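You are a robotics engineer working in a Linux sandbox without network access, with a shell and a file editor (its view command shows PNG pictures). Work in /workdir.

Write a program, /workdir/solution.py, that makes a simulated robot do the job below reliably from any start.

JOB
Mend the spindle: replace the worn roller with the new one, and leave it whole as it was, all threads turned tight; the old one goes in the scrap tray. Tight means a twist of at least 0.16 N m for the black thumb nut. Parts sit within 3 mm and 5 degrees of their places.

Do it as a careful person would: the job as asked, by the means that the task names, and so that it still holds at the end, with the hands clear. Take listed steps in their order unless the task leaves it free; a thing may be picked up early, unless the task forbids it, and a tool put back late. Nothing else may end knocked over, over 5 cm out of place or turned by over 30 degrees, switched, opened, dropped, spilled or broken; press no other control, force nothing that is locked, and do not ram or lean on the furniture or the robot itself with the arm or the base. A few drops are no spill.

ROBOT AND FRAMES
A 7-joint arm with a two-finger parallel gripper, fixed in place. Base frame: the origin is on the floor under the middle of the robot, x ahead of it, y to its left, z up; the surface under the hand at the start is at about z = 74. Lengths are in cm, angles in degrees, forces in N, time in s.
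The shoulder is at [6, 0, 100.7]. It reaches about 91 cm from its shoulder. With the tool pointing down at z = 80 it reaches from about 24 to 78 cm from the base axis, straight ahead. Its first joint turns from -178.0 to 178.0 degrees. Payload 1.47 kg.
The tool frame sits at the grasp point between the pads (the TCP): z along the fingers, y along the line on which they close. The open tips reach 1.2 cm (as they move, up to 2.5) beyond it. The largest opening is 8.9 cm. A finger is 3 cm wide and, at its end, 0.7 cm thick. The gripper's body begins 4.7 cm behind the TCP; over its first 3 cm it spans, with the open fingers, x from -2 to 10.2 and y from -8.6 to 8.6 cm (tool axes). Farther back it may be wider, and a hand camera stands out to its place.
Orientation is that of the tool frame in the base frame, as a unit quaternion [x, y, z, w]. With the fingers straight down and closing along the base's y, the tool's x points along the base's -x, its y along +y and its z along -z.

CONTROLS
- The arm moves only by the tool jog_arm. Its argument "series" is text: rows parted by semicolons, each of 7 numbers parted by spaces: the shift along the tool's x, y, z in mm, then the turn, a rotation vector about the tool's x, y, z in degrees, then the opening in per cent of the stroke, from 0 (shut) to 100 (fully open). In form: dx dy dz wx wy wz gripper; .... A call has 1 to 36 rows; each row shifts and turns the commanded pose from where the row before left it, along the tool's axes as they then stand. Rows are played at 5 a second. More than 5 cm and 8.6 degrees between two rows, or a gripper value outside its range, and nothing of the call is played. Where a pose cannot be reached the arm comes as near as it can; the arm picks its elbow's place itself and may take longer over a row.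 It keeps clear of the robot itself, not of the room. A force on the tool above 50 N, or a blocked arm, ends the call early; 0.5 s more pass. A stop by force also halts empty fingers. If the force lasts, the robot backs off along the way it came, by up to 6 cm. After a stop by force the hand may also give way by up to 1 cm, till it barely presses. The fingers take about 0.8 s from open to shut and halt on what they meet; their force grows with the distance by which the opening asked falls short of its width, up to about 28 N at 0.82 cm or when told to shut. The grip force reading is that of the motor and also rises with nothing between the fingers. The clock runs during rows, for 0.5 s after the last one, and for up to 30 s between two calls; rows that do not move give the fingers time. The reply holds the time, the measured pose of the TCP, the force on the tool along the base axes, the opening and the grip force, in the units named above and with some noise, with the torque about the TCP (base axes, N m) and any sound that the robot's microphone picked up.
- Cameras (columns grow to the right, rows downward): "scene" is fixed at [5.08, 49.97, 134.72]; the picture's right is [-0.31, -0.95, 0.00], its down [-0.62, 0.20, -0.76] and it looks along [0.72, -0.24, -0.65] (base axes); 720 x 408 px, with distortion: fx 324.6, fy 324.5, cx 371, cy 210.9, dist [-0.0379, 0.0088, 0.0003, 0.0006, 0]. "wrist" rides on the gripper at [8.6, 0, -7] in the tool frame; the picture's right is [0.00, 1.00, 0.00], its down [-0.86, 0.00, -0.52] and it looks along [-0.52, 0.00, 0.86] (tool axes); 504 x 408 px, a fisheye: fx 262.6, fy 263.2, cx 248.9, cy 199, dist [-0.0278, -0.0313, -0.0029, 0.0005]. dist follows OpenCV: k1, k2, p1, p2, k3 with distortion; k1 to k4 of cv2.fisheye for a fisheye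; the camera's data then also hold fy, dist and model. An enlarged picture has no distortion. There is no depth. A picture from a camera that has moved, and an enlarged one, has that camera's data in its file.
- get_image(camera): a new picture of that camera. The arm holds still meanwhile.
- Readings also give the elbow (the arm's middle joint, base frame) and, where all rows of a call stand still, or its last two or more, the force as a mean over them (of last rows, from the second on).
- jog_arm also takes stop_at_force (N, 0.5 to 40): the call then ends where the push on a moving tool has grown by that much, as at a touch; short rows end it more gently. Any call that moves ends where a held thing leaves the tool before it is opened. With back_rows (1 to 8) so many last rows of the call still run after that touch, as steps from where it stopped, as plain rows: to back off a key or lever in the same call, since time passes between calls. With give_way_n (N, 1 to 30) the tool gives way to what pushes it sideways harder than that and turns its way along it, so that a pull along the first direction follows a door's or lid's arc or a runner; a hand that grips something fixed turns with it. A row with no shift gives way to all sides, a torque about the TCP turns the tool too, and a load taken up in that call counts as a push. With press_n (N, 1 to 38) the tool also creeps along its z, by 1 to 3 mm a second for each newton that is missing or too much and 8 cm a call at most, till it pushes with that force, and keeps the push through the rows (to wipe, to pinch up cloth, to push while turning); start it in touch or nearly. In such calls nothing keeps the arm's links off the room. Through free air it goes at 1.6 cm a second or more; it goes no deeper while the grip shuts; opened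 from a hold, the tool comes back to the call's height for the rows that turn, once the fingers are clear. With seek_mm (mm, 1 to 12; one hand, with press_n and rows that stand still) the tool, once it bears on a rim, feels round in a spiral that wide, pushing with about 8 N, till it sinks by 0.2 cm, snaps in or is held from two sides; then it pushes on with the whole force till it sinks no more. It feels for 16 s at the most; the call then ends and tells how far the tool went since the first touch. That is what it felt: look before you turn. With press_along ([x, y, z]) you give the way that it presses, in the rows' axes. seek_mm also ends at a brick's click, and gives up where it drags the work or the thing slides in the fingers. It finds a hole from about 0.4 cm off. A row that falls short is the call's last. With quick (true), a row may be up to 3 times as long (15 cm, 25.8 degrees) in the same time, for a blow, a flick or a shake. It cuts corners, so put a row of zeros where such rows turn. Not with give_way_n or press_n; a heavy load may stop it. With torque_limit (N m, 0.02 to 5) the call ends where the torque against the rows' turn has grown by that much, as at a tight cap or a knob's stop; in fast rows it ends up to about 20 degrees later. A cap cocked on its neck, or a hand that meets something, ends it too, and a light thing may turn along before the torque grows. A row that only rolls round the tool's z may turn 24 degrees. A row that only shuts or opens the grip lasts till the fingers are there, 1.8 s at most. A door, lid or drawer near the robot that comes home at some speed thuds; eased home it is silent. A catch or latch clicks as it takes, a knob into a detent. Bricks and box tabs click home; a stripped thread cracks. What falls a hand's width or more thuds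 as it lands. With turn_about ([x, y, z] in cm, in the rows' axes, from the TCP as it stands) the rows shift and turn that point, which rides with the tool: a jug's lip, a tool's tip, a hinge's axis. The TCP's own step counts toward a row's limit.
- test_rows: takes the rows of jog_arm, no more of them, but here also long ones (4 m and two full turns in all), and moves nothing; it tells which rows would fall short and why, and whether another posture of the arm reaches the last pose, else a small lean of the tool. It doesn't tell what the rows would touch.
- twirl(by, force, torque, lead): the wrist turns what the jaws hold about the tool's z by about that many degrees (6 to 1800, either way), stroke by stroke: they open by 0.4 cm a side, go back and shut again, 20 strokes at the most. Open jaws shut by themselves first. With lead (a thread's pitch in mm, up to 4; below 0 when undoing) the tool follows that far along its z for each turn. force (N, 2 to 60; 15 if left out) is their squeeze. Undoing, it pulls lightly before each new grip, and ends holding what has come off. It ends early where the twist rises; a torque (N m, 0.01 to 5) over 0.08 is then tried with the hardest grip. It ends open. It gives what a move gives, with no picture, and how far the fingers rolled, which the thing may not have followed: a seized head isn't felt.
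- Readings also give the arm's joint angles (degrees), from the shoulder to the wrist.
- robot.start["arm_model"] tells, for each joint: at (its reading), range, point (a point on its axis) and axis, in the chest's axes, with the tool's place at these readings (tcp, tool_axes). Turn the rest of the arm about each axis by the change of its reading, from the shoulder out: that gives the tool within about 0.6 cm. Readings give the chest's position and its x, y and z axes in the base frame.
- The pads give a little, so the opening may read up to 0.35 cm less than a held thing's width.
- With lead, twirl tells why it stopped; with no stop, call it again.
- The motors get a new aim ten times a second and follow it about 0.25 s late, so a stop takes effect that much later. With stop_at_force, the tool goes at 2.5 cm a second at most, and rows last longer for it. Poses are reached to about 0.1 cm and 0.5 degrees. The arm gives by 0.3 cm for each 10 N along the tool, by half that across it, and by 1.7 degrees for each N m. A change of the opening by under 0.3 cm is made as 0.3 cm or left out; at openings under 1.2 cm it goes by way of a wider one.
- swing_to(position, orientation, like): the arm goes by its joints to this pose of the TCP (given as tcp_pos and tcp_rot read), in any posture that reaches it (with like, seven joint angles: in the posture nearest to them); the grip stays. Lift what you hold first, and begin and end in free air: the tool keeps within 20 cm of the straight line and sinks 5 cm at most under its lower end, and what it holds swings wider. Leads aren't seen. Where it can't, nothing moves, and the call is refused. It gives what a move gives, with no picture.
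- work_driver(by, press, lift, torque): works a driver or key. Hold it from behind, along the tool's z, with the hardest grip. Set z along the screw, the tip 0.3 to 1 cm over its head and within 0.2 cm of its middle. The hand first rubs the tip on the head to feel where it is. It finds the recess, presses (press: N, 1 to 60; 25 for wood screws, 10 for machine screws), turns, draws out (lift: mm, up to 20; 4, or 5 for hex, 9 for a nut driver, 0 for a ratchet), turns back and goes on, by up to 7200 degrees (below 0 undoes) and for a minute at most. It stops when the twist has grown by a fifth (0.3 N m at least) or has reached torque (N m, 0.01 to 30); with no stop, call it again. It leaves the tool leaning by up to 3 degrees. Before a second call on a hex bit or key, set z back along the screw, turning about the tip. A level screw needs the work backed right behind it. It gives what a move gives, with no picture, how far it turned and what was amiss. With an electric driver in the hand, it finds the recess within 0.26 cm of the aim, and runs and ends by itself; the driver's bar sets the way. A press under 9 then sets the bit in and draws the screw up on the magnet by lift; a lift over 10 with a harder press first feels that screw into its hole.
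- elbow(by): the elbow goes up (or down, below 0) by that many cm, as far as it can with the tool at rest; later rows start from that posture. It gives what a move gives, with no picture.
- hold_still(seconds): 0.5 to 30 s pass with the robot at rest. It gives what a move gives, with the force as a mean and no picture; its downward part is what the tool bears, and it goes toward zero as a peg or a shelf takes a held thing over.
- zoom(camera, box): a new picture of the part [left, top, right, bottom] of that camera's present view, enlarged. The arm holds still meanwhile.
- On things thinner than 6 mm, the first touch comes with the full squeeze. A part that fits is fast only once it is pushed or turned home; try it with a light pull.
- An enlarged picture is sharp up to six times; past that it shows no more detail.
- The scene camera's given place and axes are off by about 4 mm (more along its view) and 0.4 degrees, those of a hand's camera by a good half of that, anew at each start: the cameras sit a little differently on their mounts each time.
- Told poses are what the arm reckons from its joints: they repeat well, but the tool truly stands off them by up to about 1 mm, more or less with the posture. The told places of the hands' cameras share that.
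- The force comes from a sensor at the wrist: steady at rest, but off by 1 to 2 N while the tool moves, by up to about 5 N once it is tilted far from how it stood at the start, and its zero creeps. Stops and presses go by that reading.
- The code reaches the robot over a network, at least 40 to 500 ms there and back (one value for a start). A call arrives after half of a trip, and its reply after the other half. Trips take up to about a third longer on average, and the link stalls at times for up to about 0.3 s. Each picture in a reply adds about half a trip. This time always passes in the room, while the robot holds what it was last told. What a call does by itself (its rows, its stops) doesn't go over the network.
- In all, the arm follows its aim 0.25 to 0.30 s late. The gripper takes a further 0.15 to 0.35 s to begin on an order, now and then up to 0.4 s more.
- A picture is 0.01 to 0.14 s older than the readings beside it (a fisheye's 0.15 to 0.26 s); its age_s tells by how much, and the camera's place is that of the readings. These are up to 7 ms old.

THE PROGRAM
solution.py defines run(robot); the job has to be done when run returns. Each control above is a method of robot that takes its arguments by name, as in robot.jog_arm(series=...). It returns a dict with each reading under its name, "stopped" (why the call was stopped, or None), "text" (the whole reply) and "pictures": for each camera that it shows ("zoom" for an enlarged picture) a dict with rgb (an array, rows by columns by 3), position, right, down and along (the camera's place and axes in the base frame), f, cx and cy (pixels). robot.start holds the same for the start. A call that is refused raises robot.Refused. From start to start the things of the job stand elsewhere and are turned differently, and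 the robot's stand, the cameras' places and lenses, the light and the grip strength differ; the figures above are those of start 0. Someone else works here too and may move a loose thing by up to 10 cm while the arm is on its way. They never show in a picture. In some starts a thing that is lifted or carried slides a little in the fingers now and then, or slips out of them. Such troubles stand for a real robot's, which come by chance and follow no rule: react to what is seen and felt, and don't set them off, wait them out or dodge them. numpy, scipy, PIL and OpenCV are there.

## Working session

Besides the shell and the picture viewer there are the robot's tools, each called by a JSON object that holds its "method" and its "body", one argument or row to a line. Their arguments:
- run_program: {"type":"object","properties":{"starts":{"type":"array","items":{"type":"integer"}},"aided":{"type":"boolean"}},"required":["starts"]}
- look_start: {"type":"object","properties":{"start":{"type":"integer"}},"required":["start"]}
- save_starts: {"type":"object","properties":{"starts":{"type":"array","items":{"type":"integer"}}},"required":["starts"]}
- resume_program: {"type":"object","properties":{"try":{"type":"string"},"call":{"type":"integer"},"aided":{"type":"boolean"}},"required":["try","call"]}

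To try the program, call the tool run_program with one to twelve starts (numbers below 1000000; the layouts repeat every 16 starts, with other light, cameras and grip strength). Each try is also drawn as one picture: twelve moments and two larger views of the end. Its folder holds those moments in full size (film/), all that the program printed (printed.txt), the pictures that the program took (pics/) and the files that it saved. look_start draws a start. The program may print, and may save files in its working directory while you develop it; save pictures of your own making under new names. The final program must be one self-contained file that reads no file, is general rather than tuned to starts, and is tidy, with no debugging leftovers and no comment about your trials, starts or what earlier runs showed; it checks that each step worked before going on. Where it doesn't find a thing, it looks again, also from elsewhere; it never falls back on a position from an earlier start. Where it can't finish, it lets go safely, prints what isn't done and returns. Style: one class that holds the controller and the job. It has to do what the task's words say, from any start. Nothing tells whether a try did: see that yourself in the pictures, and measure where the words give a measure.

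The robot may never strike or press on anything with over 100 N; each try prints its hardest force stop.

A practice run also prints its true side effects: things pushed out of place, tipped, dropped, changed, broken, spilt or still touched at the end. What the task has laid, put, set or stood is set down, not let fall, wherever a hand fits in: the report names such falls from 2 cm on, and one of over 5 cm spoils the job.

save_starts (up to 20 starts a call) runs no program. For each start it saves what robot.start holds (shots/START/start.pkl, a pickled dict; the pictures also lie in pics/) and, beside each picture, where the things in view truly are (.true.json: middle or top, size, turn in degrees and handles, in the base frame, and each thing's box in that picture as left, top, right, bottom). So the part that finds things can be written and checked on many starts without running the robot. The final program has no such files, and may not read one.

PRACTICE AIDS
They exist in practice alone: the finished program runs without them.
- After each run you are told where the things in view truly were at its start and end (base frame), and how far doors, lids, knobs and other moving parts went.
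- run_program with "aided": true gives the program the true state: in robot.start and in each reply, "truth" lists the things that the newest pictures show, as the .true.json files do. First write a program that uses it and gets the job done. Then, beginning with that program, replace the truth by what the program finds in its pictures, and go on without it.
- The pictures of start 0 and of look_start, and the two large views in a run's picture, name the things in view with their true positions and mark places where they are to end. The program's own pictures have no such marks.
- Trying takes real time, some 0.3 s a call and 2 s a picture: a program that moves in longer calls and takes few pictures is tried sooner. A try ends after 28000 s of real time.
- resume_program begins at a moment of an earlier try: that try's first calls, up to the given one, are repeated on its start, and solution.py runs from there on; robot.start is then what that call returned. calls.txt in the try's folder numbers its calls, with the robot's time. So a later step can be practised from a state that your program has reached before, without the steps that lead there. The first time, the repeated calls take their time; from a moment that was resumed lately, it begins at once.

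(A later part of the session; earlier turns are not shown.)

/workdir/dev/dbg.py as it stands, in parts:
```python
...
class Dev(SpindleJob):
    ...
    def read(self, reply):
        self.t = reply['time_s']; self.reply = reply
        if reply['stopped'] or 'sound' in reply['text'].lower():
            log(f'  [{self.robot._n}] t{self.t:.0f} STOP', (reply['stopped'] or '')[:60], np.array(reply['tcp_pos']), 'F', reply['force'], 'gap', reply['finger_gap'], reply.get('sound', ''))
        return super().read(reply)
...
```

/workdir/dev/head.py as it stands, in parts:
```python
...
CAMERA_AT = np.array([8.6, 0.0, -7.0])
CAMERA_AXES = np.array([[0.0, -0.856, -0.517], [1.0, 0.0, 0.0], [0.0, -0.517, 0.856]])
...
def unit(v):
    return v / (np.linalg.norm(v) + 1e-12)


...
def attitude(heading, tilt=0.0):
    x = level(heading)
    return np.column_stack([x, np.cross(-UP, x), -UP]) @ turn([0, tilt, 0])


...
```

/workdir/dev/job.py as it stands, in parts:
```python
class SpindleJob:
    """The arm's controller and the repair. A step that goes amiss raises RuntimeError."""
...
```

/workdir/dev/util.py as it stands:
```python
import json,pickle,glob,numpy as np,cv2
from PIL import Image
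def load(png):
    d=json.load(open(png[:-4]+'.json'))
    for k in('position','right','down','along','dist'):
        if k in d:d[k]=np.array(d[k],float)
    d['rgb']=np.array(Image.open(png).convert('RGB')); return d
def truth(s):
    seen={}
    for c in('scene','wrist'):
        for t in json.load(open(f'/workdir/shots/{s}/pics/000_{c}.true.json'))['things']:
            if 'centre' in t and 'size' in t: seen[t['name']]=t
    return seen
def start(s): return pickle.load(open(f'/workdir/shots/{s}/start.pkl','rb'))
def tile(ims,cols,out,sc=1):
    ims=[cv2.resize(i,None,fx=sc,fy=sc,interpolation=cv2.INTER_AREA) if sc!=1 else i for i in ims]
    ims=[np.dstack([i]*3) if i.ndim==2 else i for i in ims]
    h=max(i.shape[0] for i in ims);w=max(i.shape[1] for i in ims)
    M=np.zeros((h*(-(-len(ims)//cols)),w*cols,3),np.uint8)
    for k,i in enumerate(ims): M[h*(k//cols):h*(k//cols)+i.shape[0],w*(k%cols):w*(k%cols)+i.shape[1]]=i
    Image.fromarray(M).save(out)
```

{"method": "run_program", "body": {
  "starts": [0,4,7,11]
}}

```text
start 0: the program crashed; ended at 993 s after 430 calls; force stops 0; side effects: feed roller is still touched; feed roller does not stay where it was left; picture: runs/012_start0/film.png
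truly, at the start (base frame, cm): new roller middle [47.3, 0.4, 75.4], turned -5.0 degrees; green guide wheel middle [56.6, 7.1, 80.1], turned -45.0 degrees; brass sleeve middle [56.6, 7.1, 81.5], turned -45.0 degrees; ball bearing middle [56.6, 7.1, 82.9], turned -45.0 degrees; orange collar middle [56.6, 7.1, 84.1], turned -45.0 degrees; white drive gear middle [56.6, 7.1, 85.3], turned -45.0 degrees; black thumb nut middle [56.6, 7.1, 86.7], turned -45.0 degrees; worn roller middle [56.6, 7.1, 78.2], turned -45.0 degrees; scrap tray top [38.5, 6.7, 74.4], turned -45.0 degrees; scrap tray middle [38.5, 6.7, 75.2], turned -45.0 degrees; feed spindle leaflet middle [69.8, 20.4, 87.3], turned -42.0 degrees; ink cube middle [64.0, -20.2, 74.9], turned -45.0 degrees
truly, at the end (base frame, cm): new roller middle [57.0, 3.9, 90.4], turned 32.0 degrees; green guide wheel middle [44.1, -5.4, 74.5], turned -30.0 degrees; brass sleeve middle [56.0, -8.5, 74.9], turned -137.0 degrees; ball bearing middle [62.6, -1.0, 74.5], turned -69.0 degrees; orange collar middle [50.5, -5.0, 74.6], turned -74.0 degrees; white drive gear middle [48.1, 13.5, 74.6], turned -50.0 degrees; black thumb nut middle [56.6, -2.9, 74.7], turned -10.0 degrees; worn roller middle [38.5, 6.7, 75.8], turned -71.0 degrees; scrap tray top [38.6, 6.7, 74.4], turned -45.0 degrees; feed spindle leaflet middle [69.8, 20.4, 87.3], turned -42.0 degrees; scrap tray middle [38.6, 6.7, 75.2], turned -45.0 degrees; ribbon middle [70.4, -13.8, 74.9], turned -45.0 degrees; ink cube middle [64.0, -20.2, 74.9], turned -45.0 degrees; sticker pack middle [80.6, -9.9, 74.8], turned -45.0 degrees; yellow roll middle [76.4, -19.8, 75.1], turned -45.0 degrees; hello stamp middle [69.6, -25.8, 75.0], turned -45.0 degrees
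truly, parts that move: teal box inner wall turns from 90 (shut) to 0 (open) degrees: 0 at the start, 0 to 0 on the way, 0 at the end
Trying again: the new roller does not go on the rod.
Trying again: the new roller does not go on the rod.
Trying again: the new roller does not go on the rod.
Trying again: the new roller sat askew in the fingers.
Trying again: a move ended early (the arm fell short).
Traceback (most recent call last):
  File "solution.py", line 1095, in run
    j = Dev(robot); j.run(); print('done', j.t)
                    ~~~~~^^
  File "solution.py", line 1028, in run
    self.persist(self.put_on, part)
    ~~~~~~~~~~~~^^^^^^^^^^^^^^^^^^^
  File "solution.py", line 1093, in persist
    return super().persist(logged, *a)
           ~~~~~~~~~~~~~~~^^^^^^^^^^^^
  File "solution.py", line 1014, in persist
    return step(*arguments)
  File "solution.py", line 1090, in logged
    return step(*a)
  File "solution.py", line 922, in put_on
    self.fly(*self.carry_pose(self.foot + (ROD_TOP + 2.5) * UP, self.bearing(self.foot)))
    ~~~~~~~~^^^^^^^^^^^^^^^^^^^^^^^^^^^^^^^^^^^^^^^^^^^^^^^^^^^^^^^^^^^^^^^^^^^^^^^^^^^^^
  File "solution.py", line 387, in fly
    self.travel(*legs, speed=3 if self.held else 4.5)
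    ~~~~~~~~~~~^^^^^^^^^^^^^^^^^^^^^^^^^^^^^^^^^^^^^^
  File "solution.py", line 367, in travel
    raise RuntimeError(f"a move ended early ({stopped})")
RuntimeError: a move ended early (the arm fell short)

start 4: the program ran to its end; ended at 835 s after 299 calls; force stops 0; side effects: none; picture: runs/012_start4/film.png
truly, at the start (base frame, cm): new roller middle [74.2, 12.6, 75.4], turned -22.0 degrees; green guide wheel middle [74.2, 3.5, 80.1], turned -45.0 degrees; white drive gear middle [74.2, 3.5, 85.3], turned -45.0 degrees; black thumb nut middle [74.2, 3.5, 86.7], turned -45.0 degrees; worn roller middle [74.2, 3.5, 78.2], turned -45.0 degrees; scrap tray top [76.4, -14.1, 74.4], turned -106.0 degrees
truly, at the end (base frame, cm): new roller middle [74.2, 3.5, 78.2], turned -14.0 degrees; green guide wheel middle [74.2, 3.5, 80.1], turned -44.0 degrees; white drive gear middle [74.2, 3.6, 85.3], turned -140.0 degrees; black thumb nut middle [74.2, 3.5, 86.7], turned -129.0 degrees; worn roller middle [76.6, -14.0, 75.8], turned -59.0 degrees; scrap tray top [76.5, -14.1, 74.4], turned -106.0 degrees; scrap tray middle [76.5, -14.1, 75.2], turned -106.0 degrees; feed spindle leaflet middle [93.3, 15.3, 87.3], turned -43.0 degrees
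truly, parts that move: teal box inner wall turns from 90 (shut) to 0 (open) degrees: 0 at the start, 0 to 0 on the way, 0 at the end; door lever turns from 0 (shut) to 40 (open) degrees: -0 at the start, -0 to -0 on the way, -0 at the end
Trying again: the guide wheel is not in the fingers.
Trying again: the drive gear is no longer where it was.
done 835.2

start 7: the program ran to its end; ended at 1574 s after 587 calls; force stops 0; side effects: none; picture: runs/012_start7/film.png
truly, at the start (base frame, cm): new roller middle [59.5, 23.3, 75.4], turned -30.0 degrees; green guide wheel middle [55.0, 40.0, 80.1], turned -90.0 degrees; brass sleeve middle [55.0, 40.0, 81.5], turned -90.0 degrees; ball bearing middle [55.0, 40.0, 82.9], turned -90.0 degrees; orange collar middle [55.0, 40.0, 84.1], turned -90.0 degrees; white drive gear middle [55.0, 40.0, 85.3], turned -90.0 degrees; black thumb nut middle [55.0, 40.0, 86.7], turned -90.0 degrees; worn roller middle [55.0, 40.0, 78.2], turned -90.0 degrees; scrap tray top [42.0, 52.5, 74.4], turned -90.0 degrees; ink cube middle [41.0, 15.5, 74.9], turned -90.0 degrees; hello stamp middle [41.0, 7.5, 75.0], turned -90.0 degrees; ribbon middle [50.0, 15.5, 74.9], turned -90.0 degrees; yellow roll middle [50.0, 7.0, 75.1], turned -90.0 degrees
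truly, at the end (base frame, cm): new roller middle [54.9, 40.0, 78.2], turned 17.0 degrees; green guide wheel middle [55.0, 40.1, 80.1], turned -91.0 degrees; brass sleeve middle [54.9, 40.0, 81.5], turned -91.0 degrees; ball bearing middle [55.0, 40.1, 82.9], turned -91.0 degrees; orange collar middle [55.0, 40.1, 84.1], turned -90.0 degrees; white drive gear middle [55.0, 40.0, 85.3], turned -90.0 degrees; black thumb nut middle [55.0, 40.0, 86.7], turned -91.0 degrees; worn roller middle [41.9, 52.7, 75.8], turned -59.0 degrees; scrap tray top [42.0, 52.5, 74.4], turned -90.0 degrees; ink cube middle [41.0, 15.5, 74.9], turned -90.0 degrees; ribbon middle [50.0, 15.5, 74.9], turned -90.0 degrees; scrap tray middle [42.0, 52.5, 75.2], turned -90.0 degrees; hello stamp middle [41.0, 7.5, 75.0], turned -90.0 degrees; yellow roll middle [50.0, 7.0, 75.1], turned -90.0 degrees; sticker pack middle [60.0, 11.0, 74.8], turned -90.0 degrees; feed spindle leaflet middle [76.2, 40.0, 87.3], turned -92.0 degrees
truly, parts that move: teal box inner wall turns from 90 (shut) to 0 (open) degrees: 0 at the start, 0 to 0 on the way, 0 at the end; teal box wall top turns from 90 (shut) to 0 (open) degrees: -0 at the start, -0 to -0 on the way, -0 at the end
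Trying again: the new roller does not go on the rod.
Trying again: the new roller does not go on the rod.
Trying again: the new roller does not go on the rod.
Trying again: the new roller does not go on the rod.
Trying again: the new roller does not go on the rod.
Trying again: the drive gear is no longer where it was.
done 1573.7

start 11: the program crashed; ended at 365 s after 111 calls; force stops 0; side effects: feed sleeve is still touched; picture: runs/012_start11/film.png
truly, at the start (base frame, cm): new roller middle [59.5, 21.3, 75.4], turned 11.0 degrees; green guide wheel middle [74.2, 10.6, 80.1], turned -45.0 degrees; brass sleeve middle [74.2, 10.6, 81.5], turned -45.0 degrees; ball bearing middle [74.2, 10.6, 82.9], turned -45.0 degrees; orange collar middle [74.2, 10.6, 84.1], turned -45.0 degrees; white drive gear middle [74.2, 10.6, 85.3], turned -45.0 degrees; black thumb nut middle [74.2, 10.6, 86.7], turned -45.0 degrees; worn roller middle [74.2, 10.6, 78.2], turned -45.0 degrees; scrap tray top [56.2, 10.3, 74.4], turned -45.0 degrees
truly, at the end (base frame, cm): new roller middle [59.5, 21.3, 75.4], turned 11.0 degrees; green guide wheel middle [74.2, 10.6, 80.1], turned -45.0 degrees; brass sleeve middle [76.3, 4.2, 90.7], turned -50.0 degrees; ball bearing middle [68.8, -1.4, 74.5], turned -85.0 degrees; orange collar middle [65.8, 16.0, 74.6], turned -39.0 degrees; white drive gear middle [66.2, 4.5, 74.6], turned -64.0 degrees; black thumb nut middle [74.3, 0.6, 74.7], turned -22.0 degrees; worn roller middle [74.2, 10.6, 78.2], turned -45.0 degrees; scrap tray top [56.2, 10.3, 74.4], turned -45.0 degrees; feed spindle leaflet middle [86.9, 21.9, 87.3], turned -50.0 degrees; ribbon middle [88.0, -10.3, 74.9], turned -45.0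 degrees; scrap tray middle [56.2, 10.3, 75.2], turned -45.0 degrees; ink cube middle [81.7, -16.6, 74.9], turned -45.0 degrees; sticker pack middle [98.3, -6.4, 74.8], turned -45.0 degrees; yellow roll middle [94.0, -16.3, 75.1], turned -45.0 degrees; hello stamp middle [87.3, -22.3, 75.0], turned -45.0 degrees
Trying again: a move ended early (the arm fell short).
Trying again: a move ended early (the arm fell short).
Trying again: a move ended early (the arm fell short).
Trying again: a move ended early (the arm fell short).
Trying again: a move ended early (the arm fell short).
Traceback (most recent call last):
  File "solution.py", line 1095, in run
    j = Dev(robot); j.run(); print('done', j.t)
                    ~~~~~^^
  File "solution.py", line 1025, in run
    self.persist(self.strip, part)
    ~~~~~~~~~~~~^^^^^^^^^^^^^^^^^^
  File "solution.py", line 1093, in persist
    return super().persist(logged, *a)
           ~~~~~~~~~~~~~~~^^^^^^^^^^^^
  File "solution.py", line 1014, in persist
    return step(*arguments)
  File "solution.py", line 1090, in logged
    return step(*a)
  File "solution.py", line 978, in strip
    self.park()
    ~~~~~~~~~^^
  File "solution.py", line 827, in park
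    self.look_down_on(foot, self.held_tilt)
    ~~~~~~~~~~~~~~~~~^^^^^^^^^^^^^^^^^^^^^^
  File "solution.py", line 736, in look_down_on
    return self.fly(position, heading, tilt)
           ~~~~~~~~^^^^^^^^^^^^^^^^^^^^^^^^^
  File "solution.py", line 387, in fly
    self.travel(*legs, speed=3 if self.held else 4.5)
    ~~~~~~~~~~~^^^^^^^^^^^^^^^^^^^^^^^^^^^^^^^^^^^^^^
  File "solution.py", line 367, in travel
    raise RuntimeError(f"a move ended early ({stopped})")
RuntimeError: a move ended early (the arm fell short)
```

```bash
cd /workdir && sed -n '/STEP scrap/,$p' runs/012_start0/log.txt | cut -c1-150 | head -50; echo; grep -B8 -A3 TROUBLE runs/012_start11/log.txt | cut -c1-150 | head -30
```

```text
[129] t396 STEP scrap
  [132] t406 sight worn roller c[56.55  7.04 78.19] d[0.02 0.01 0.07] ax[0. 0. 1.] e0.71 col0.88
  room 0.4 at [37.87  7.   77.45] roll -31 tilt 30
  [142] t431 STOP stopped in row 17: the force on the tool changed by as much  [37.87  6.92 77.44] F [-0.8, -0.1, 0.5] gap 2.99 
  [146] t436 sight worn roller c[38.48  6.66 75.73] d[-0.05 -0.12  0.01] ax[0. 0. 1.] e0.85 col1.00
  [149] t440 sight worn roller c[38.49  6.66 75.79] d[ 0.01 -0.01  0.06] ax[0. 0. 1.] e0.88 col1.00
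[149] t440 STEP put_on new roller
  room 2.3 at [47.26 -0.28 77.04] roll 91 tilt 30
  [151] t446 sight new roller c[47.22  0.4  75.34] d[-0.03  0.04  0.03] ax[0. 0. 1.] e0.86 col1.00
  [154] t450 sight new roller c[47.23  0.43 75.35] d[0.01 0.03 0.01] ax[0. 0. 1.] e0.86 col1.00
  [159] t461 sight new roller c[56.31  6.99 90.02] d[-0.28 -0.03 -0.22] ax[0.16 0.02 0.99] e0.86 col0.98
  held [-0.57 -0.01  1.79] 39.2
  [163] t467 sight new roller c[56.53  7.01 88.71] d[ 0.03 -0.    0.01] ax[ 0. -0.  1.] e0.85 col1.00
  held [-0.55  0.    1.8 ] 39.2
  [166] t473 STOP stopped in row 11: the force on the tool changed by as much  [55.8   6.97 89.38] F [-1.3, 0.2, 0.9] gap 2.96 
  slide_on height 12.32 seat 2.8 F [-1.3  0.2  0.9]
  [168] t475 sight new roller c[56.39  7.05 89.46] d[-0.12 -0.04  0.07] ax[0.08 0.01 1.  ] e0.81 col1.00
  held [-0.6   0.02  1.67] 43.8
  [172] t480 sight new roller c[56.64  7.11 88.66] d[0.11 0.02 0.07] ax[-0.07 -0.01  1.  ] e0.83 col1.00
  held [-0.47  0.01  1.69] 39.5
  [175] t484 sight new roller c[56.59  7.07 88.56] d[ 0.02 -0.   -0.06] ax[-0.01  0.    1.  ] e0.84 col1.00
  held [-0.5   0.01  1.75] 39.5
  [177] t488 STOP stopped in row 10: the force on the tool changed by as much  [55.8   6.92 89.38] F [-0.5, 0.1, -0.1] gap 2.96 
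  slide_on height 12.39 seat 2.8 F [-0.5  0.1 -0.1]
  [178] t498 STOP stopped in row 6: it sank and bears again, or is held from t [55.41  6.92 88.25] F [0.5, 0.0, 0.2] gap 2.96 
  [179] t499 STOP stopped in row 2: the force on the tool changed by as much a [55.42  6.92 88.22] F [0.8, -0.1, -0.3] gap 2.96 
  slide_on height 11.24 seat 2.8 F [ 0.8 -0.1 -0.3]
  [180] t500 STOP stopped in row 2: the force on the tool changed by as much a [55.42  6.92 88.21] F [0.6, -0.1, 0.2] gap 2.96 
  slide_on height 11.23 seat 2.8 F [ 0.6 -0.1  0.2]
  [181] t501 STOP stopped in row 2: the force on the tool changed by as much a [55.42  6.92 88.2 ] F [0.5, -0.3, 0.3] gap 2.96 
  slide_on height 11.22 seat 2.8 F [ 0.5 -0.3  0.3]
  [182] t502 STOP stopped in row 2: the force on the tool changed by as much a [55.43  6.93 88.17] F [0.9, -0.7, 0.3] gap 2.96 
  slide_on height 11.18 seat 2.8 F [ 0.9 -0.7  0.3]
  [183] t503 STOP stopped in row 2: the force on the tool changed by as much a [55.43  6.93 88.19] F [0.3, -1.2, 0.1] gap 2.96 
  [184] t504 STOP stopped in row 2: the force on the tool changed by as much a [55.43  6.94 88.2 ] F [0.0, -0.8, -0.1] gap 2.96 
  [185] t505 STOP stopped in row 2: the force on the tool changed by as much a [55.41  6.95 88.26] F [-0.4, -0.6, 0.3] gap 2.96 
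  [187] t507 sight new roller c[56.19  6.98 89.37] d[-0.01 -0.02 -0.06] ax[-0.01 -0.    1.  ] e0.85 col1.00
  held [-0.54  0.03  1.79] 39.5
  [190] t514 STOP stopped in row 11: the force on the tool changed by as much  [55.79  6.97 89.37] F [-0.6, -0.8, 2.0] gap 2.96 
  slide_on height 12.32 seat 2.8 F [-0.6 -0.8  2. ]
  [191] t521 STOP stopped in row 6: it sank and bears again, or is held from t [55.4   6.88 88.28] F [-0.1, -0.1, 1.7] gap 2.96 
  [192] t522 STOP stopped in row 2: the force on the tool changed by as much a [55.4   6.88 88.27] F [0.4, -0.3, 1.0] gap 2.96 
  slide_on height 11.24 seat 2.8 F [ 0.4 -0.3  1. ]
  [193] t523 STOP stopped in row 2: the force on the tool changed by as much a [55.4   6.88 88.26] F [-0.1, -0.4, 0.7] gap 2.96 
  slide_on height 11.23 seat 2.8 F [-0.1 -0.4  0.7]
  [194] t524 STOP stopped in row 2: the force on the tool changed by as much a [55.4   6.88 88.25] F [-0.1, -0.3, 0.5] gap 2.96 
  slide_on height 11.22 seat 2.8 F [-0.1 -0.3  0.5]
  [195] t525 STOP stopped in row 2: the force on the tool changed by as much a [55.4   6.88 88.24] F [0.2, -0.2, 0.2] gap 2.96 
  slide_on height 11.21 seat 2.8 F [ 0.2 -0.2  0.2]
  [196] t526 STOP stopped in row 2: the force on the tool changed by as much a [55.42  6.89 88.27] F [0.1, -0.1, 0.2] gap 2.96 

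[83] t307 STEP strip ball bearing
  [86] t314 sight ball bearing c[74.27 10.64 82.95] d[0.02 0.02 0.08] ax[0. 0. 1.] e0.72 col0.79
  room 1.7 at [68.75 -1.38 76.68] roll -30 tilt 0
  [94] t333 STOP stopped in row 17: the force on the tool changed by as much  [68.78 -1.33 76.68] F [0.0, 0.1, 0.1] gap 2.2 
  [98] t338 sight ball bearing c[68.76 -1.41 74.5 ] d[ 0.01 -0.03  0.03] ax[0. 0. 1.] e0.75 col1.00
[98] t338 STEP strip brass sleeve
  [101] t348 sight brass sleeve c[74.2  10.64 81.43] d[-0.04  0.02  0.01] ax[0. 0. 1.] e0.71 col0.79
  room 1.8 at [79.74  2.12 76.64] roll -15 tilt 0
[107] t359 TROUBLE a move ended early (the arm fell short) [76.    5.9  92.43]
[107] t359 STEP strip brass sleeve
  room 1.8 at [79.74  2.12 76.64] roll -15 tilt 0
[108] t361 TROUBLE a move ended early (the arm fell short) [76.2   5.32 92.56]
[108] t361 STEP strip brass sleeve
  room 1.8 at [79.74  2.12 76.64] roll -15 tilt 0
[109] t362 TROUBLE a move ended early (the arm fell short) [76.21  4.99 92.46]
[109] t362 STEP strip brass sleeve
  room 1.8 at [79.74  2.12 76.64] roll -15 tilt 0
[110] t363 TROUBLE a move ended early (the arm fell short) [76.31  4.63 92.52]
[110] t363 STEP strip brass sleeve
  room 1.8 at [79.74  2.12 76.64] roll -15 tilt 0
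[111] t364 TROUBLE a move ended early (the arm fell short) [76.32  4.39 92.49]
[111] t364 STEP strip brass sleeve
  room 1.8 at [79.74  2.12 76.64] roll -15 tilt 0
[112] t365 TROUBLE a move ended early (the arm fell short) [76.23  4.23 92.45]
```

```bash
cd /workdir && sed -n '/STEP put_on new/,$p' runs/012_start4/log.txt | cut -c1-150 | grep -v "STOP stopped in row" ; grep -B6 -A12 "TROUBLE the guide" runs/012_start4/log.txt | cut -c1-170
```

```text
[156] t455 STEP put_on new roller
  room 1.2 at [73.55 12.8  77.01] roll -15 tilt 30
  [158] t460 sight new roller c[74.16 12.74 75.33] d[-0.04 -0.01  0.  ] ax[0. 0. 1.] e0.89 col1.00
  [161] t465 sight new roller c[74.13 12.72 75.32] d[-0.03 -0.01 -0.01] ax[0. 0. 1.] e0.89 col1.00
  [166] t474 sight new roller c[74.09  3.67 90.23] d[-0.01  0.07 -0.04] ax[-0.01  0.    1.  ] e0.86 col1.00
  held [-0.17 -0.07  1.74] 30
  slide_on height 2.80 seat 2.8 F [ 0.6 -0.3  0.4]
  [175] t492 sight new roller c[74.13  3.58 78.16] d[-0.04 -0.06  0.07] ax[0. 0. 1.] e0.71 col0.88
[175] t492 STEP put_on guide wheel
  room 2.5 at [65.21 17.7  76.51] roll -45 tilt 0
  [177] t498 sight guide wheel c[65.2  17.7  74.41] d[-0.01 -0.    0.03] ax[0. 0. 1.] e0.82 col1.00
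  [180] t502 sight guide wheel c[65.19 17.71 74.44] d[-0.02  0.01  0.03] ax[0. 0. 1.] e0.85 col1.00
  [185] t512 sight guide wheel c[74.06  3.67 89.47] d[-0.    0.07 -0.01] ax[0. 0. 1.] e0.73 col1.00
  held [ 0.05 -0.07  2.08] 0
  slide_on height 5.60 seat 5.6 F [0.  0.  0.3]
  [191] t525 sight guide wheel c[74.13  3.64 80.  ] d[-0.05  0.    0.01] ax[0. 0. 1.] e0.64 col0.92
[191] t525 STEP put_on brass sleeve
  room 1.8 at [62.69  9.71 76.64] roll 0 tilt 0
  [193] t530 sight brass sleeve c[62.69  9.72 74.79] d[ 0.    0.01 -0.  ] ax[0. 0. 1.] e0.83 col1.00
  [196] t534 sight brass sleeve c[62.7   9.71 74.85] d[ 0.01 -0.01  0.06] ax[0. 0. 1.] e0.88 col1.00
  [201] t543 sight brass sleeve c[74.    3.68 89.86] d[-0.12  0.05 -0.09] ax[-0.01  0.    1.  ] e0.86 col1.00
  held [-0.01 -0.06  1.91] 0
  slide_on height 12.39 seat 6.6 F [-1.3 -0.3  0.3]
  [207] t553 sight brass sleeve c[74.18  3.65 88.88] d[ 0.03  0.01 -0.  ] ax[-0.01 -0.    1.  ] e0.86 col1.00
  held [ 0.02 -0.07  1.91] 0
  slide_on height 12.31 seat 6.6 F [-0.3 -0.2 -0.1]
  [214] t571 sight brass sleeve c[74.13  3.64 81.47] d[-0.05  0.    0.08] ax[0. 0. 1.] e0.66 col0.79
[214] t571 STEP put_on ball bearing
  room 1.7 at [62.66 -2.36 76.64] roll -60 tilt 0
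  [216] t577 sight ball bearing c[62.66 -2.37 74.46] d[ 0.   -0.02 -0.02] ax[0. 0. 1.] e0.70 col1.00
  [219] t581 sight ball bearing c[62.67 -2.32 74.47] d[0.01 0.05 0.01] ax[0. 0. 1.] e0.88 col1.00
  [224] t592 sight ball bearing c[74.18  3.64 89.57] d[ 0.03  0.05 -0.01] ax[-0.  0.  1.] e0.82 col1.00
  held [-0.02 -0.05  2.23] 0
  slide_on height 8.40 seat 8.4 F [-0.1  0.   0.7]
  [231] t605 sight ball bearing c[74.18  3.68 82.85] d[0.   0.04 0.01] ax[0. 0. 1.] e0.75 col0.83
[231] t605 STEP put_on collar
  room 1.7 at [67.72 11.59 76.62] roll -30 tilt 0
  [233] t610 sight collar c[67.73 11.62 74.55] d[0.01 0.03 0.01] ax[0. 0. 1.] e0.88 col1.00
  [236] t614 sight collar c[67.71 11.61 74.55] d[-0.02 -0.01  0.  ] ax[0. 0. 1.] e0.87 col1.00
  [241] t623 sight collar c[74.15  3.73 89.51] d[-0.06  0.05 -0.05] ax[ 0. -0.  1.] e0.80 col0.85
  held [-0.02 -0.06  2.13] 0
  slide_on height 9.50 seat 9.5 F [-0.3  0.   0.6]
  [249] t637 sight collar c[74.22  3.64 84.01] d[0.05 0.   0.02] ax[0. 0. 1.] e0.75 col0.80
[249] t637 STEP put_on drive gear
  room 2.5 at [64.2   3.73 76.54] roll 30 tilt 0
  [251] t642 sight drive gear c[64.28  3.74 74.58] d[0.08 0.02 0.13] ax[0. 0. 1.] e0.54 col1.00
  [254] t646 sight drive gear c[63.75  2.74 74.42] d[-0.53 -1.01 -0.16] ax[0. 0. 1.] e0.13 col0.67
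[254] t646 TROUBLE the drive gear is no longer where it was [64.24  3.78 76.5 ]
[254] t646 STEP put_on drive gear
  [262] t660 sight drive gear c[66.63 10.49 74.5 ] d[-0.05 -0.15  0.01] ax[0. 0. 1.] e0.40 col1.00
  room 2.5 at [66.63 10.49 76.54] roll 120 tilt 0
  [264] t667 sight drive gear c[66.55 10.47 74.53] d[-0.07 -0.01  0.02] ax[0. 0. 1.] e0.62 col1.00
  [267] t672 sight drive gear c[66.59 10.45 74.55] d[ 0.04 -0.03  0.02] ax[0. 0. 1.] e0.61 col0.87
  [273] t686 sight drive gear c[73.95  3.66 89.43] d[-0.2   0.03 -0.08] ax[ 0.02 -0.01  1.  ] e0.44 col0.15
  held [-0.14  0.    1.97] 0
  slide_on height 10.75 seat 10.7 F [0.  0.1 0.6]
  [282] t701 sight drive gear c[74.13  3.67 85.22] d[-0.04  0.04  0.03] ax[0. 0. 1.] e0.39 col0.81
[282] t701 STEP tighten_nut
  room 1.8 at [68.2  -4.39 76.59] roll 0 tilt 0
  [284] t705 sight thumb nut c[68.17 -4.38 74.6 ] d[-0.03  0.01 -0.01] ax[0. 0. 1.] e0.62 col1.00
  [287] t710 sight thumb nut c[68.12 -4.4  74.58] d[-0.05 -0.02 -0.02] ax[0. 0. 1.] e0.61 col1.00
  [292] t719 sight thumb nut c[74.33  3.73 89.79] d[0.07 0.05 0.07] ax[-0.    0.01  1.  ] e0.61 col1.00
  held [-0.08 -0.04  1.99] 0
  slide_on height 12.54 seat 12.0 F [ 0.  -0.2  0.2]
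  twirl {'by': 720, 'lead': 1.25, 'torque': 0.22} [74.29  3.59 88.9 ] twist -0.02 gap 4.43
  [297] t827 STOP the twist at the wrist rose to the torque asked for [74.25  3.51 88.68] F [-0.5, -0.5, -0.3] gap 4.41 
  twirl {'by': 720, 'lead': 1.25, 'torque': 0.22} [74.25  3.51 88.68] twist -0.02 gap 4.41
  room 1.7 at [62.66  9.63 76.62] roll 0 tilt 0
  [108] t355 STOP stopped in row 16: the force on the tool changed by as much  [62.69  9.65 76.64] F [-0.1, 0.0, 0.4] gap 1.6 
  [112] t359 sight brass sleeve c[62.69  9.71 74.79] d[0.01 0.07 0.  ] ax[0. 0. 1.] e0.83 col1.00
[112] t359 STEP strip guide wheel
  [115] t368 sight guide wheel c[74.12  3.6  80.03] d[-0.05 -0.03  0.04] ax[0. 0. 1.] e0.65 col0.94
  [119] t375 STOP stopped in row 7: the held thing left the tool; the commande [74.2   3.61 85.03] F [0.3, 0.0, -0.2] gap 1.24 
[119] t375 TROUBLE the guide wheel is not in the fingers [74.2   3.61 85.03]
[119] t375 STEP strip guide wheel
  [121] t377 sight guide wheel c[74.19  3.64 79.98] d[ 0.01  0.01 -0.01] ax[0. 0. 1.] e0.70 col0.96
  [124] t385 sight guide wheel c[74.15  3.6  80.02] d[-0.02 -0.03  0.03] ax[0. 0. 1.] e0.67 col0.95
  room 2.5 at [65.14 17.66 76.55] roll -45 tilt 0
  [132] t407 STOP stopped in row 16: the force on the tool changed by as much  [65.18 17.66 76.58] F [0.0, -0.3, 0.8] gap 3.97 
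  [136] t412 sight guide wheel c[65.21 17.7  74.38] d[ 0.04  0.07 -0.01] ax[0. 0. 1.] e0.83 col1.00
[136] t412 STEP scrap
  [139] t422 sight worn roller c[74.17  3.56 78.14] d[-0.   -0.07  0.05] ax[0. 0. 1.] e0.72 col0.88
  room 0.1 at [ 75.78 -13.79  77.35] roll 0 tilt 30
  [149] t447 STOP stopped in row 15: the force on the tool changed by as much  [ 75.8  -13.83  77.36] F [1.0, -0.4, -0.1] gap 2.96 
  [153] t451 sight worn roller c[ 76.5  -13.92  75.71] d[0.04 0.01 0.02] ax[0. 0. 1.] e0.87 col1.00
  [156] t455 sight worn roller c[ 76.59 -13.92  75.59] d[ 0.09 -0.   -0.12] ax[0. 0. 1.] e0.82 col1.00
```

```bash
cd /workdir && cat > dev/pp.py <<'E'
import sys; sys.path.insert(0,'/workdir/dev')
from util import *
for f in ('head','mid','job'): exec(open(f'/workdir/dev/{f}.py').read())
def pics(run):
    """call number -> picture file"""
    calls=[l.split() for l in open(f'/workdir/runs/{run}/calls.txt')]
    ns=[int(c[0]) for c in calls if c[3] in('zoom','get_image')]
    fs=sorted([f for f in glob.glob(f'/workdir/runs/{run}/pics/*.png') if not f.split('/')[-1].startswith('000')],key=lambda f:int(f.split('/')[-1].split('_')[0]))
    return dict(zip(ns[-len(fs):] if len(ns)>len(fs) else ns,fs))
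def tool(v):
    A=np.column_stack([v['right'],v['down'],v['along']]); ax=A@CAMERA_AXES.T
    return v['position']-ax@CAMERA_AT, ax
E
python3 - <<'E'
exec(open('/workdir/dev/pp.py').read())
ims=[]
for run,ns in (('012_start0',(154,159,163,168,172)),('012_start4',(161,166))):
    p=pics(run)
    for n in ns:
        k=min(p,key=lambda x:abs(x-n)); v=load(p[k]); print(run,n,k,p[k][-14:],v['rgb'].shape); ims.append(cv2.resize(v['rgb'],(450,450)))
tile(ims,4,'/workdir/pics/a.png')
E
sed -n '/STEP put_on new/,/STEP put_on guide/p' runs/012_start7/log.txt | grep -v "STOP stopped in row 2" | cut -c1-130 | head -24
```

```text
012_start0 154 153 s/179_zoom.png (504, 504, 3)
012_start0 159 158 s/184_zoom.png (504, 504, 3)
012_start0 163 162 s/188_zoom.png (504, 504, 3)
012_start0 168 167 s/194_zoom.png (504, 504, 3)
012_start0 172 171 s/198_zoom.png (504, 504, 3)
012_start4 161 160 s/185_zoom.png (504, 504, 3)
012_start4 166 165 s/191_zoom.png (504, 504, 3)
[145] t472 STEP put_on new roller
  room 2.5 at [58.8  23.18 77.06] roll -15 tilt 30
  [147] t478 sight new roller c[59.42 23.33 75.35] d[-0.01  0.05 -0.05] ax[0. 0. 1.] e0.85 col1.00
  [150] t483 sight new roller c[59.41 23.35 75.35] d[-0.01  0.02  0.01] ax[0. 0. 1.] e0.86 col1.00
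  [155] t494 sight new roller c[54.57 39.9  90.25] d[-0.48 -0.32 -0.2 ] ax[0.28 0.23 0.93] e0.61 col1.00
  held [-1.1  -0.05  1.66] 51.3
  [159] t500 sight new roller c[55.07 40.24 88.73] d[0.21 0.2  0.09] ax[-0.16 -0.13  0.98] e0.82 col1.00
  held [-0.84 -0.08  1.83] 39.1
  [163] t506 sight new roller c[54.88 40.11 88.57] d[ 0.02 -0.01 -0.04] ax[-0.  0.  1.] e0.82 col1.00
  held [-0.86 -0.06  1.86] 39.1
  [165] t512 STOP stopped in row 12: the force on the tool changed by as much  [54.49 39.77 89.61] F [0.2, 0.9, 0.3] gap 2.89 
  slide_on height 12.28 seat 2.8 F [0.2 0.9 0.3]
  [167] t515 sight new roller c[54.89 40.1  89.49] d[0.03 0.04 0.03] ax[-0.    0.01  1.  ] e0.82 col0.99
  held [-0.81 -0.07  1.87] 39.1
  [171] t524 STOP stopped in row 13: the force on the tool changed by as much  [54.54 39.68 89.6 ] F [0.2, 0.8, 0.4] gap 2.89 
  slide_on height 12.30 seat 2.8 F [0.2 0.8 0.4]
  [172] t538 STOP stopped in row 6: it sank and bears again, or is held from t [54.24 39.43 88.63] F [0.7, 2.3, 0.4] gap 2.89 
  slide_on height 11.33 seat 2.8 F [0.7 1.8 0.5]
  slide_on height 11.33 seat 2.8 F [0.8 1.8 0.3]
  slide_on height 11.32 seat 2.8 F [ 0.8  2.  -0.1]
  slide_on height 11.26 seat 2.8 F [ 0.9  1.9 -0.6]
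  [178] t545 sight new roller c[54.59 39.83 89.43] d[-0.04 -0.03 -0.03] ax[-0.   -0.01  1.  ] e0.84 col1.00
  held [-0.87 -0.07  1.86] 39.1
  [182] t554 STOP stopped in row 13: the force on the tool changed by as much  [54.56 39.78 89.61] F [-0.1, 0.7, 0.6] gap 2.89 
```

View /workdir/pics/a.png

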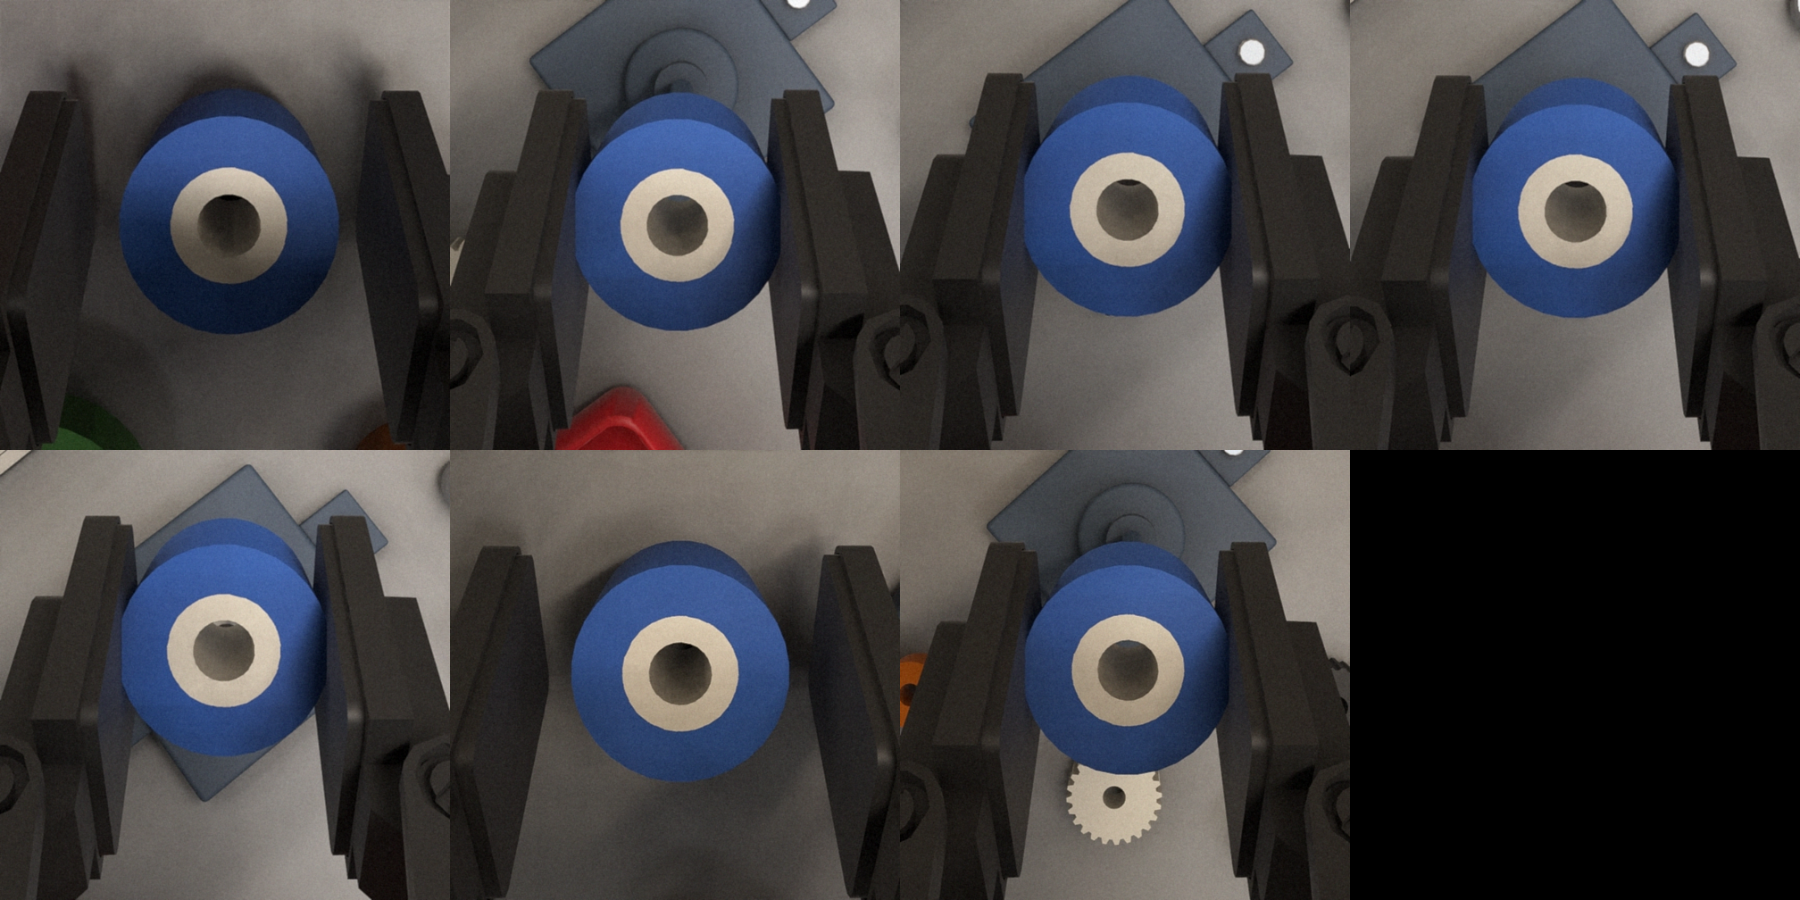

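```bash
cd /workdir && for s in 4 7; do echo == $s; grep -A3 "STEP strip" runs/012_start$s/log.txt | grep -m8 "sight" | cut -c1-110; done; sed -n '/STEP put_on guide/,$p' runs/012_start7/log.txt | grep -B1 -A2 "held \[" | grep -v "^--" | cut -c1-125; grep "sank" runs/012_start4/log.txt;  sed -n '/STEP put_on brass/,/STEP put_on ball/p' runs/012_start4/log.txt | grep STOP | cut -c1-130
python3 - <<'E'
exec(open('/workdir/dev/pp.py').read())
class R: pass
r=R(); r.start=start(11); j=SpindleJob(r)
def stretch(position,axes):
    z=axes[:,2]; fl=position-j.hand_length*z; back=j.shoulder-fl
    w=fl+j.wrist_offset*unit(back-z*(back@z)); return np.linalg.norm(w-j.shoulder)-j.arm_length
print(j.arm_length,j.wrist_offset,j.hand_length,j.shoulder)
for p in ([76,5.9,92.43],[76.23,4.23,92.45],[74.24,10.62,92.5],[77.75,2.1,93]): print(p,stretch(np.array(p),attitude(5,0)))
E
```

```text
== 4
  [32] t62 sight thumb nut c[74.18  3.64 86.62] d[0.   0.   0.03] ax[0. 0. 1.] e0.64 col1.00
  [49] t235 sight drive gear c[74.16  3.62 85.2 ] d[-0.01 -0.01  0.01] ax[0. 0. 1.] e0.40 col0.67
  [65] t267 sight collar c[74.15  3.68 84.02] d[-0.03  0.04  0.03] ax[0. 0. 1.] e0.74 col0.79
  [82] t300 sight ball bearing c[74.15  3.64 82.88] d[-0.03  0.01  0.04] ax[0. 0. 1.] e0.73 col0.81
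  [99] t334 sight brass sleeve c[74.12  3.61 81.44] d[-0.06 -0.03  0.05] ax[0. 0. 1.] e0.71 col0.79
  [115] t368 sight guide wheel c[74.12  3.6  80.03] d[-0.05 -0.03  0.04] ax[0. 0. 1.] e0.65 col0.94
  [121] t377 sight guide wheel c[74.19  3.64 79.98] d[ 0.01  0.01 -0.01] ax[0. 0. 1.] e0.70 col0.96
  [124] t385 sight guide wheel c[74.15  3.6  80.02] d[-0.02 -0.03  0.03] ax[0. 0. 1.] e0.67 col0.95
== 7
  [32] t66 sight thumb nut c[54.89 40.06 86.61] d[-0.03 -0.02 -0.03] ax[0. 0. 1.] e0.66 col1.00
  [51] t254 sight drive gear c[54.97 40.07 85.32] d[ 0.04 -0.01  0.08] ax[0. 0. 1.] e0.34 col0.69
  [68] t288 sight collar c[54.89 40.07 84.06] d[-0.03 -0.01  0.02] ax[0. 0. 1.] e0.73 col0.88
  [83] t326 sight ball bearing c[54.92 40.07 82.92] d[-0.01 -0.01  0.03] ax[0. 0. 1.] e0.74 col0.79
  [98] t363 sight brass sleeve c[54.9  40.06 81.43] d[-0.03 -0.01 -0.01] ax[0. 0. 1.] e0.74 col0.79
  [113] t400 sight guide wheel c[54.9  40.06 80.07] d[-0.02 -0.02  0.03] ax[0. 0. 1.] e0.71 col0.96
  [466] t1211 sight guide wheel c[54.8  40.14 89.57] d[-0.07  0.03 -0.06] ax[0. 0. 1.] e0.86 col1.00
  held [-0.02 -0.07  2.33] 0
  [470] t1220 STOP stopped in row 12: the force on the tool changed by as much  [54.96 40.03 89.11] F [-0.2, 0.1, 0.0] gap 4.
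  slide_on height 12.34 seat 5.6 F [-0.2  0.1  0. ]
  [472] t1222 sight guide wheel c[55.02 40.07 88.54] d[ 0.06  0.01 -0.01] ax[-0.  0.  1.] e0.85 col1.00
  held [ 0.03 -0.04  2.34] 0
  [476] t1235 STOP stopped in row 33: the force on the tool changed by as much  [54.95 40.06 82.35] F [-0.3, 0.1, 0.5] gap 4.
  slide_on height 5.57 seat 5.6 F [-0.3  0.1  0.5]
  [490] t1259 sight brass sleeve c[54.72 40.   89.87] d[-0.14 -0.04 -0.1 ] ax[-0.01 -0.    1.  ] e0.84 col1.00
  held [-0.05 -0.06  1.92] 0
  [493] t1267 STOP stopped in row 12: the force on the tool changed by as much  [54.98 40.07 89.11] F [-0.3, -0.1, 0.5] gap 1
  slide_on height 12.35 seat 6.6 F [-0.3 -0.1  0.5]
  [495] t1268 sight brass sleeve c[54.98 40.09 88.9 ] d[-0.01  0.01 -0.04] ax[0. 0. 1.] e0.84 col1.00
  held [-0.04 -0.07  1.96] 0
  [497] t1274 STOP stopped in row 12: the force on the tool changed by as much  [54.97 40.08 89.05] F [-0.4, -0.1, -0.4] gap 
  slide_on height 12.25 seat 6.6 F [-0.4 -0.1 -0.4]
  [512] t1312 sight ball bearing c[54.87 40.05 89.56] d[-0.07  0.01 -0.02] ax[-0.   -0.01  1.  ] e0.79 col1.00
  held [ 0.03 -0.05  2.18] 0
  [516] t1324 STOP stopped in row 26: the force on the tool changed by as much  [54.92 40.04 85.09] F [0.0, 0.3, 0.6] gap 2.2
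  slide_on height 8.42 seat 8.4 F [0.  0.3 0.6]
  [530] t1352 sight collar c[54.91 40.11 89.62] d[-0.03  0.02 -0.03] ax[ 0. -0.  1.] e0.86 col0.99
  held [-0.05 -0.04  2.04] 0
  [534] t1364 STOP stopped in row 24: the force on the tool changed by as much  [54.94 40.09 86.07] F [-0.2, 0.1, 0.6] gap 2.
  slide_on height 9.49 seat 9.5 F [-0.2  0.1  0.6]
  [558] t1405 sight drive gear c[54.79 40.05 89.48] d[-0.09 -0.01 -0.1 ] ax[0.03 0.02 1.  ] e0.41 col0.37
  held [ 0.01 -0.05  2.11] 0
  [560] t1411 STOP stopped in row 11: the force on the tool changed by as much  [54.93 40.05 89.  ] F [-0.8, -0.3, 0.2] gap 3
  slide_on height 12.35 seat 10.7 F [-0.8 -0.3  0.2]
  [562] t1412 sight drive gear c[54.93 40.1  88.68] d[0.03 0.   0.  ] ax[-0.   -0.01  1.  ] e0.39 col0.35
  held [ 0.04 -0.04  2.1 ] 0
  [565] t1420 STOP stopped in row 11: the force on the tool changed by as much  [54.94 40.03 89.  ] F [-0.8, 0.0, 0.2] gap 3.
  slide_on height 12.36 seat 10.7 F [-0.8  0.   0.2]
  [580] t1450 sight thumb nut c[54.95 40.12 89.84] d[0.01 0.04 0.04] ax[-0.  0.  1.] e0.59 col1.00
  held [-0.01 -0.03  1.92] 0
  [583] t1456 STOP stopped in row 8: the force on the tool changed by as much a [54.99 40.06 89.13] F [0.2, 0.1, 0.4] gap 3.0
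  slide_on height 12.57 seat 12.0 F [0.2 0.1 0.4]
  [210] t567 STOP stopped in row 6: it sank and bears again, or is held from t [73.97  3.57 83.26] F [-0.1, -0.1, -0.1] gap 1.6 
  [205] t552 STOP stopped in row 11: the force on the tool changed by as much  [74.14  3.59 89.09] F [-1.3, -0.3, 0.3] gap 1.6 
  [209] t558 STOP stopped in row 11: the force on the tool changed by as much  [74.1   3.6  89.01] F [-0.3, -0.2, -0.1] gap 1.6 
  [210] t567 STOP stopped in row 6: it sank and bears again, or is held from t [73.97  3.57 83.26] F [-0.1, -0.1, -0.1] gap 1.6 
64.87388204253628 12.3265445279689 14.979999999999999 [6.0100e+00 2.0000e-02 1.0071e+02]
[76, 5.9, 92.43] -6.577569921798805
[76.23, 4.23, 92.45] -6.466466784148267
[74.24, 10.62, 92.5] -7.749359129018231
[77.75, 2.1, 93] -4.987366243733533
```

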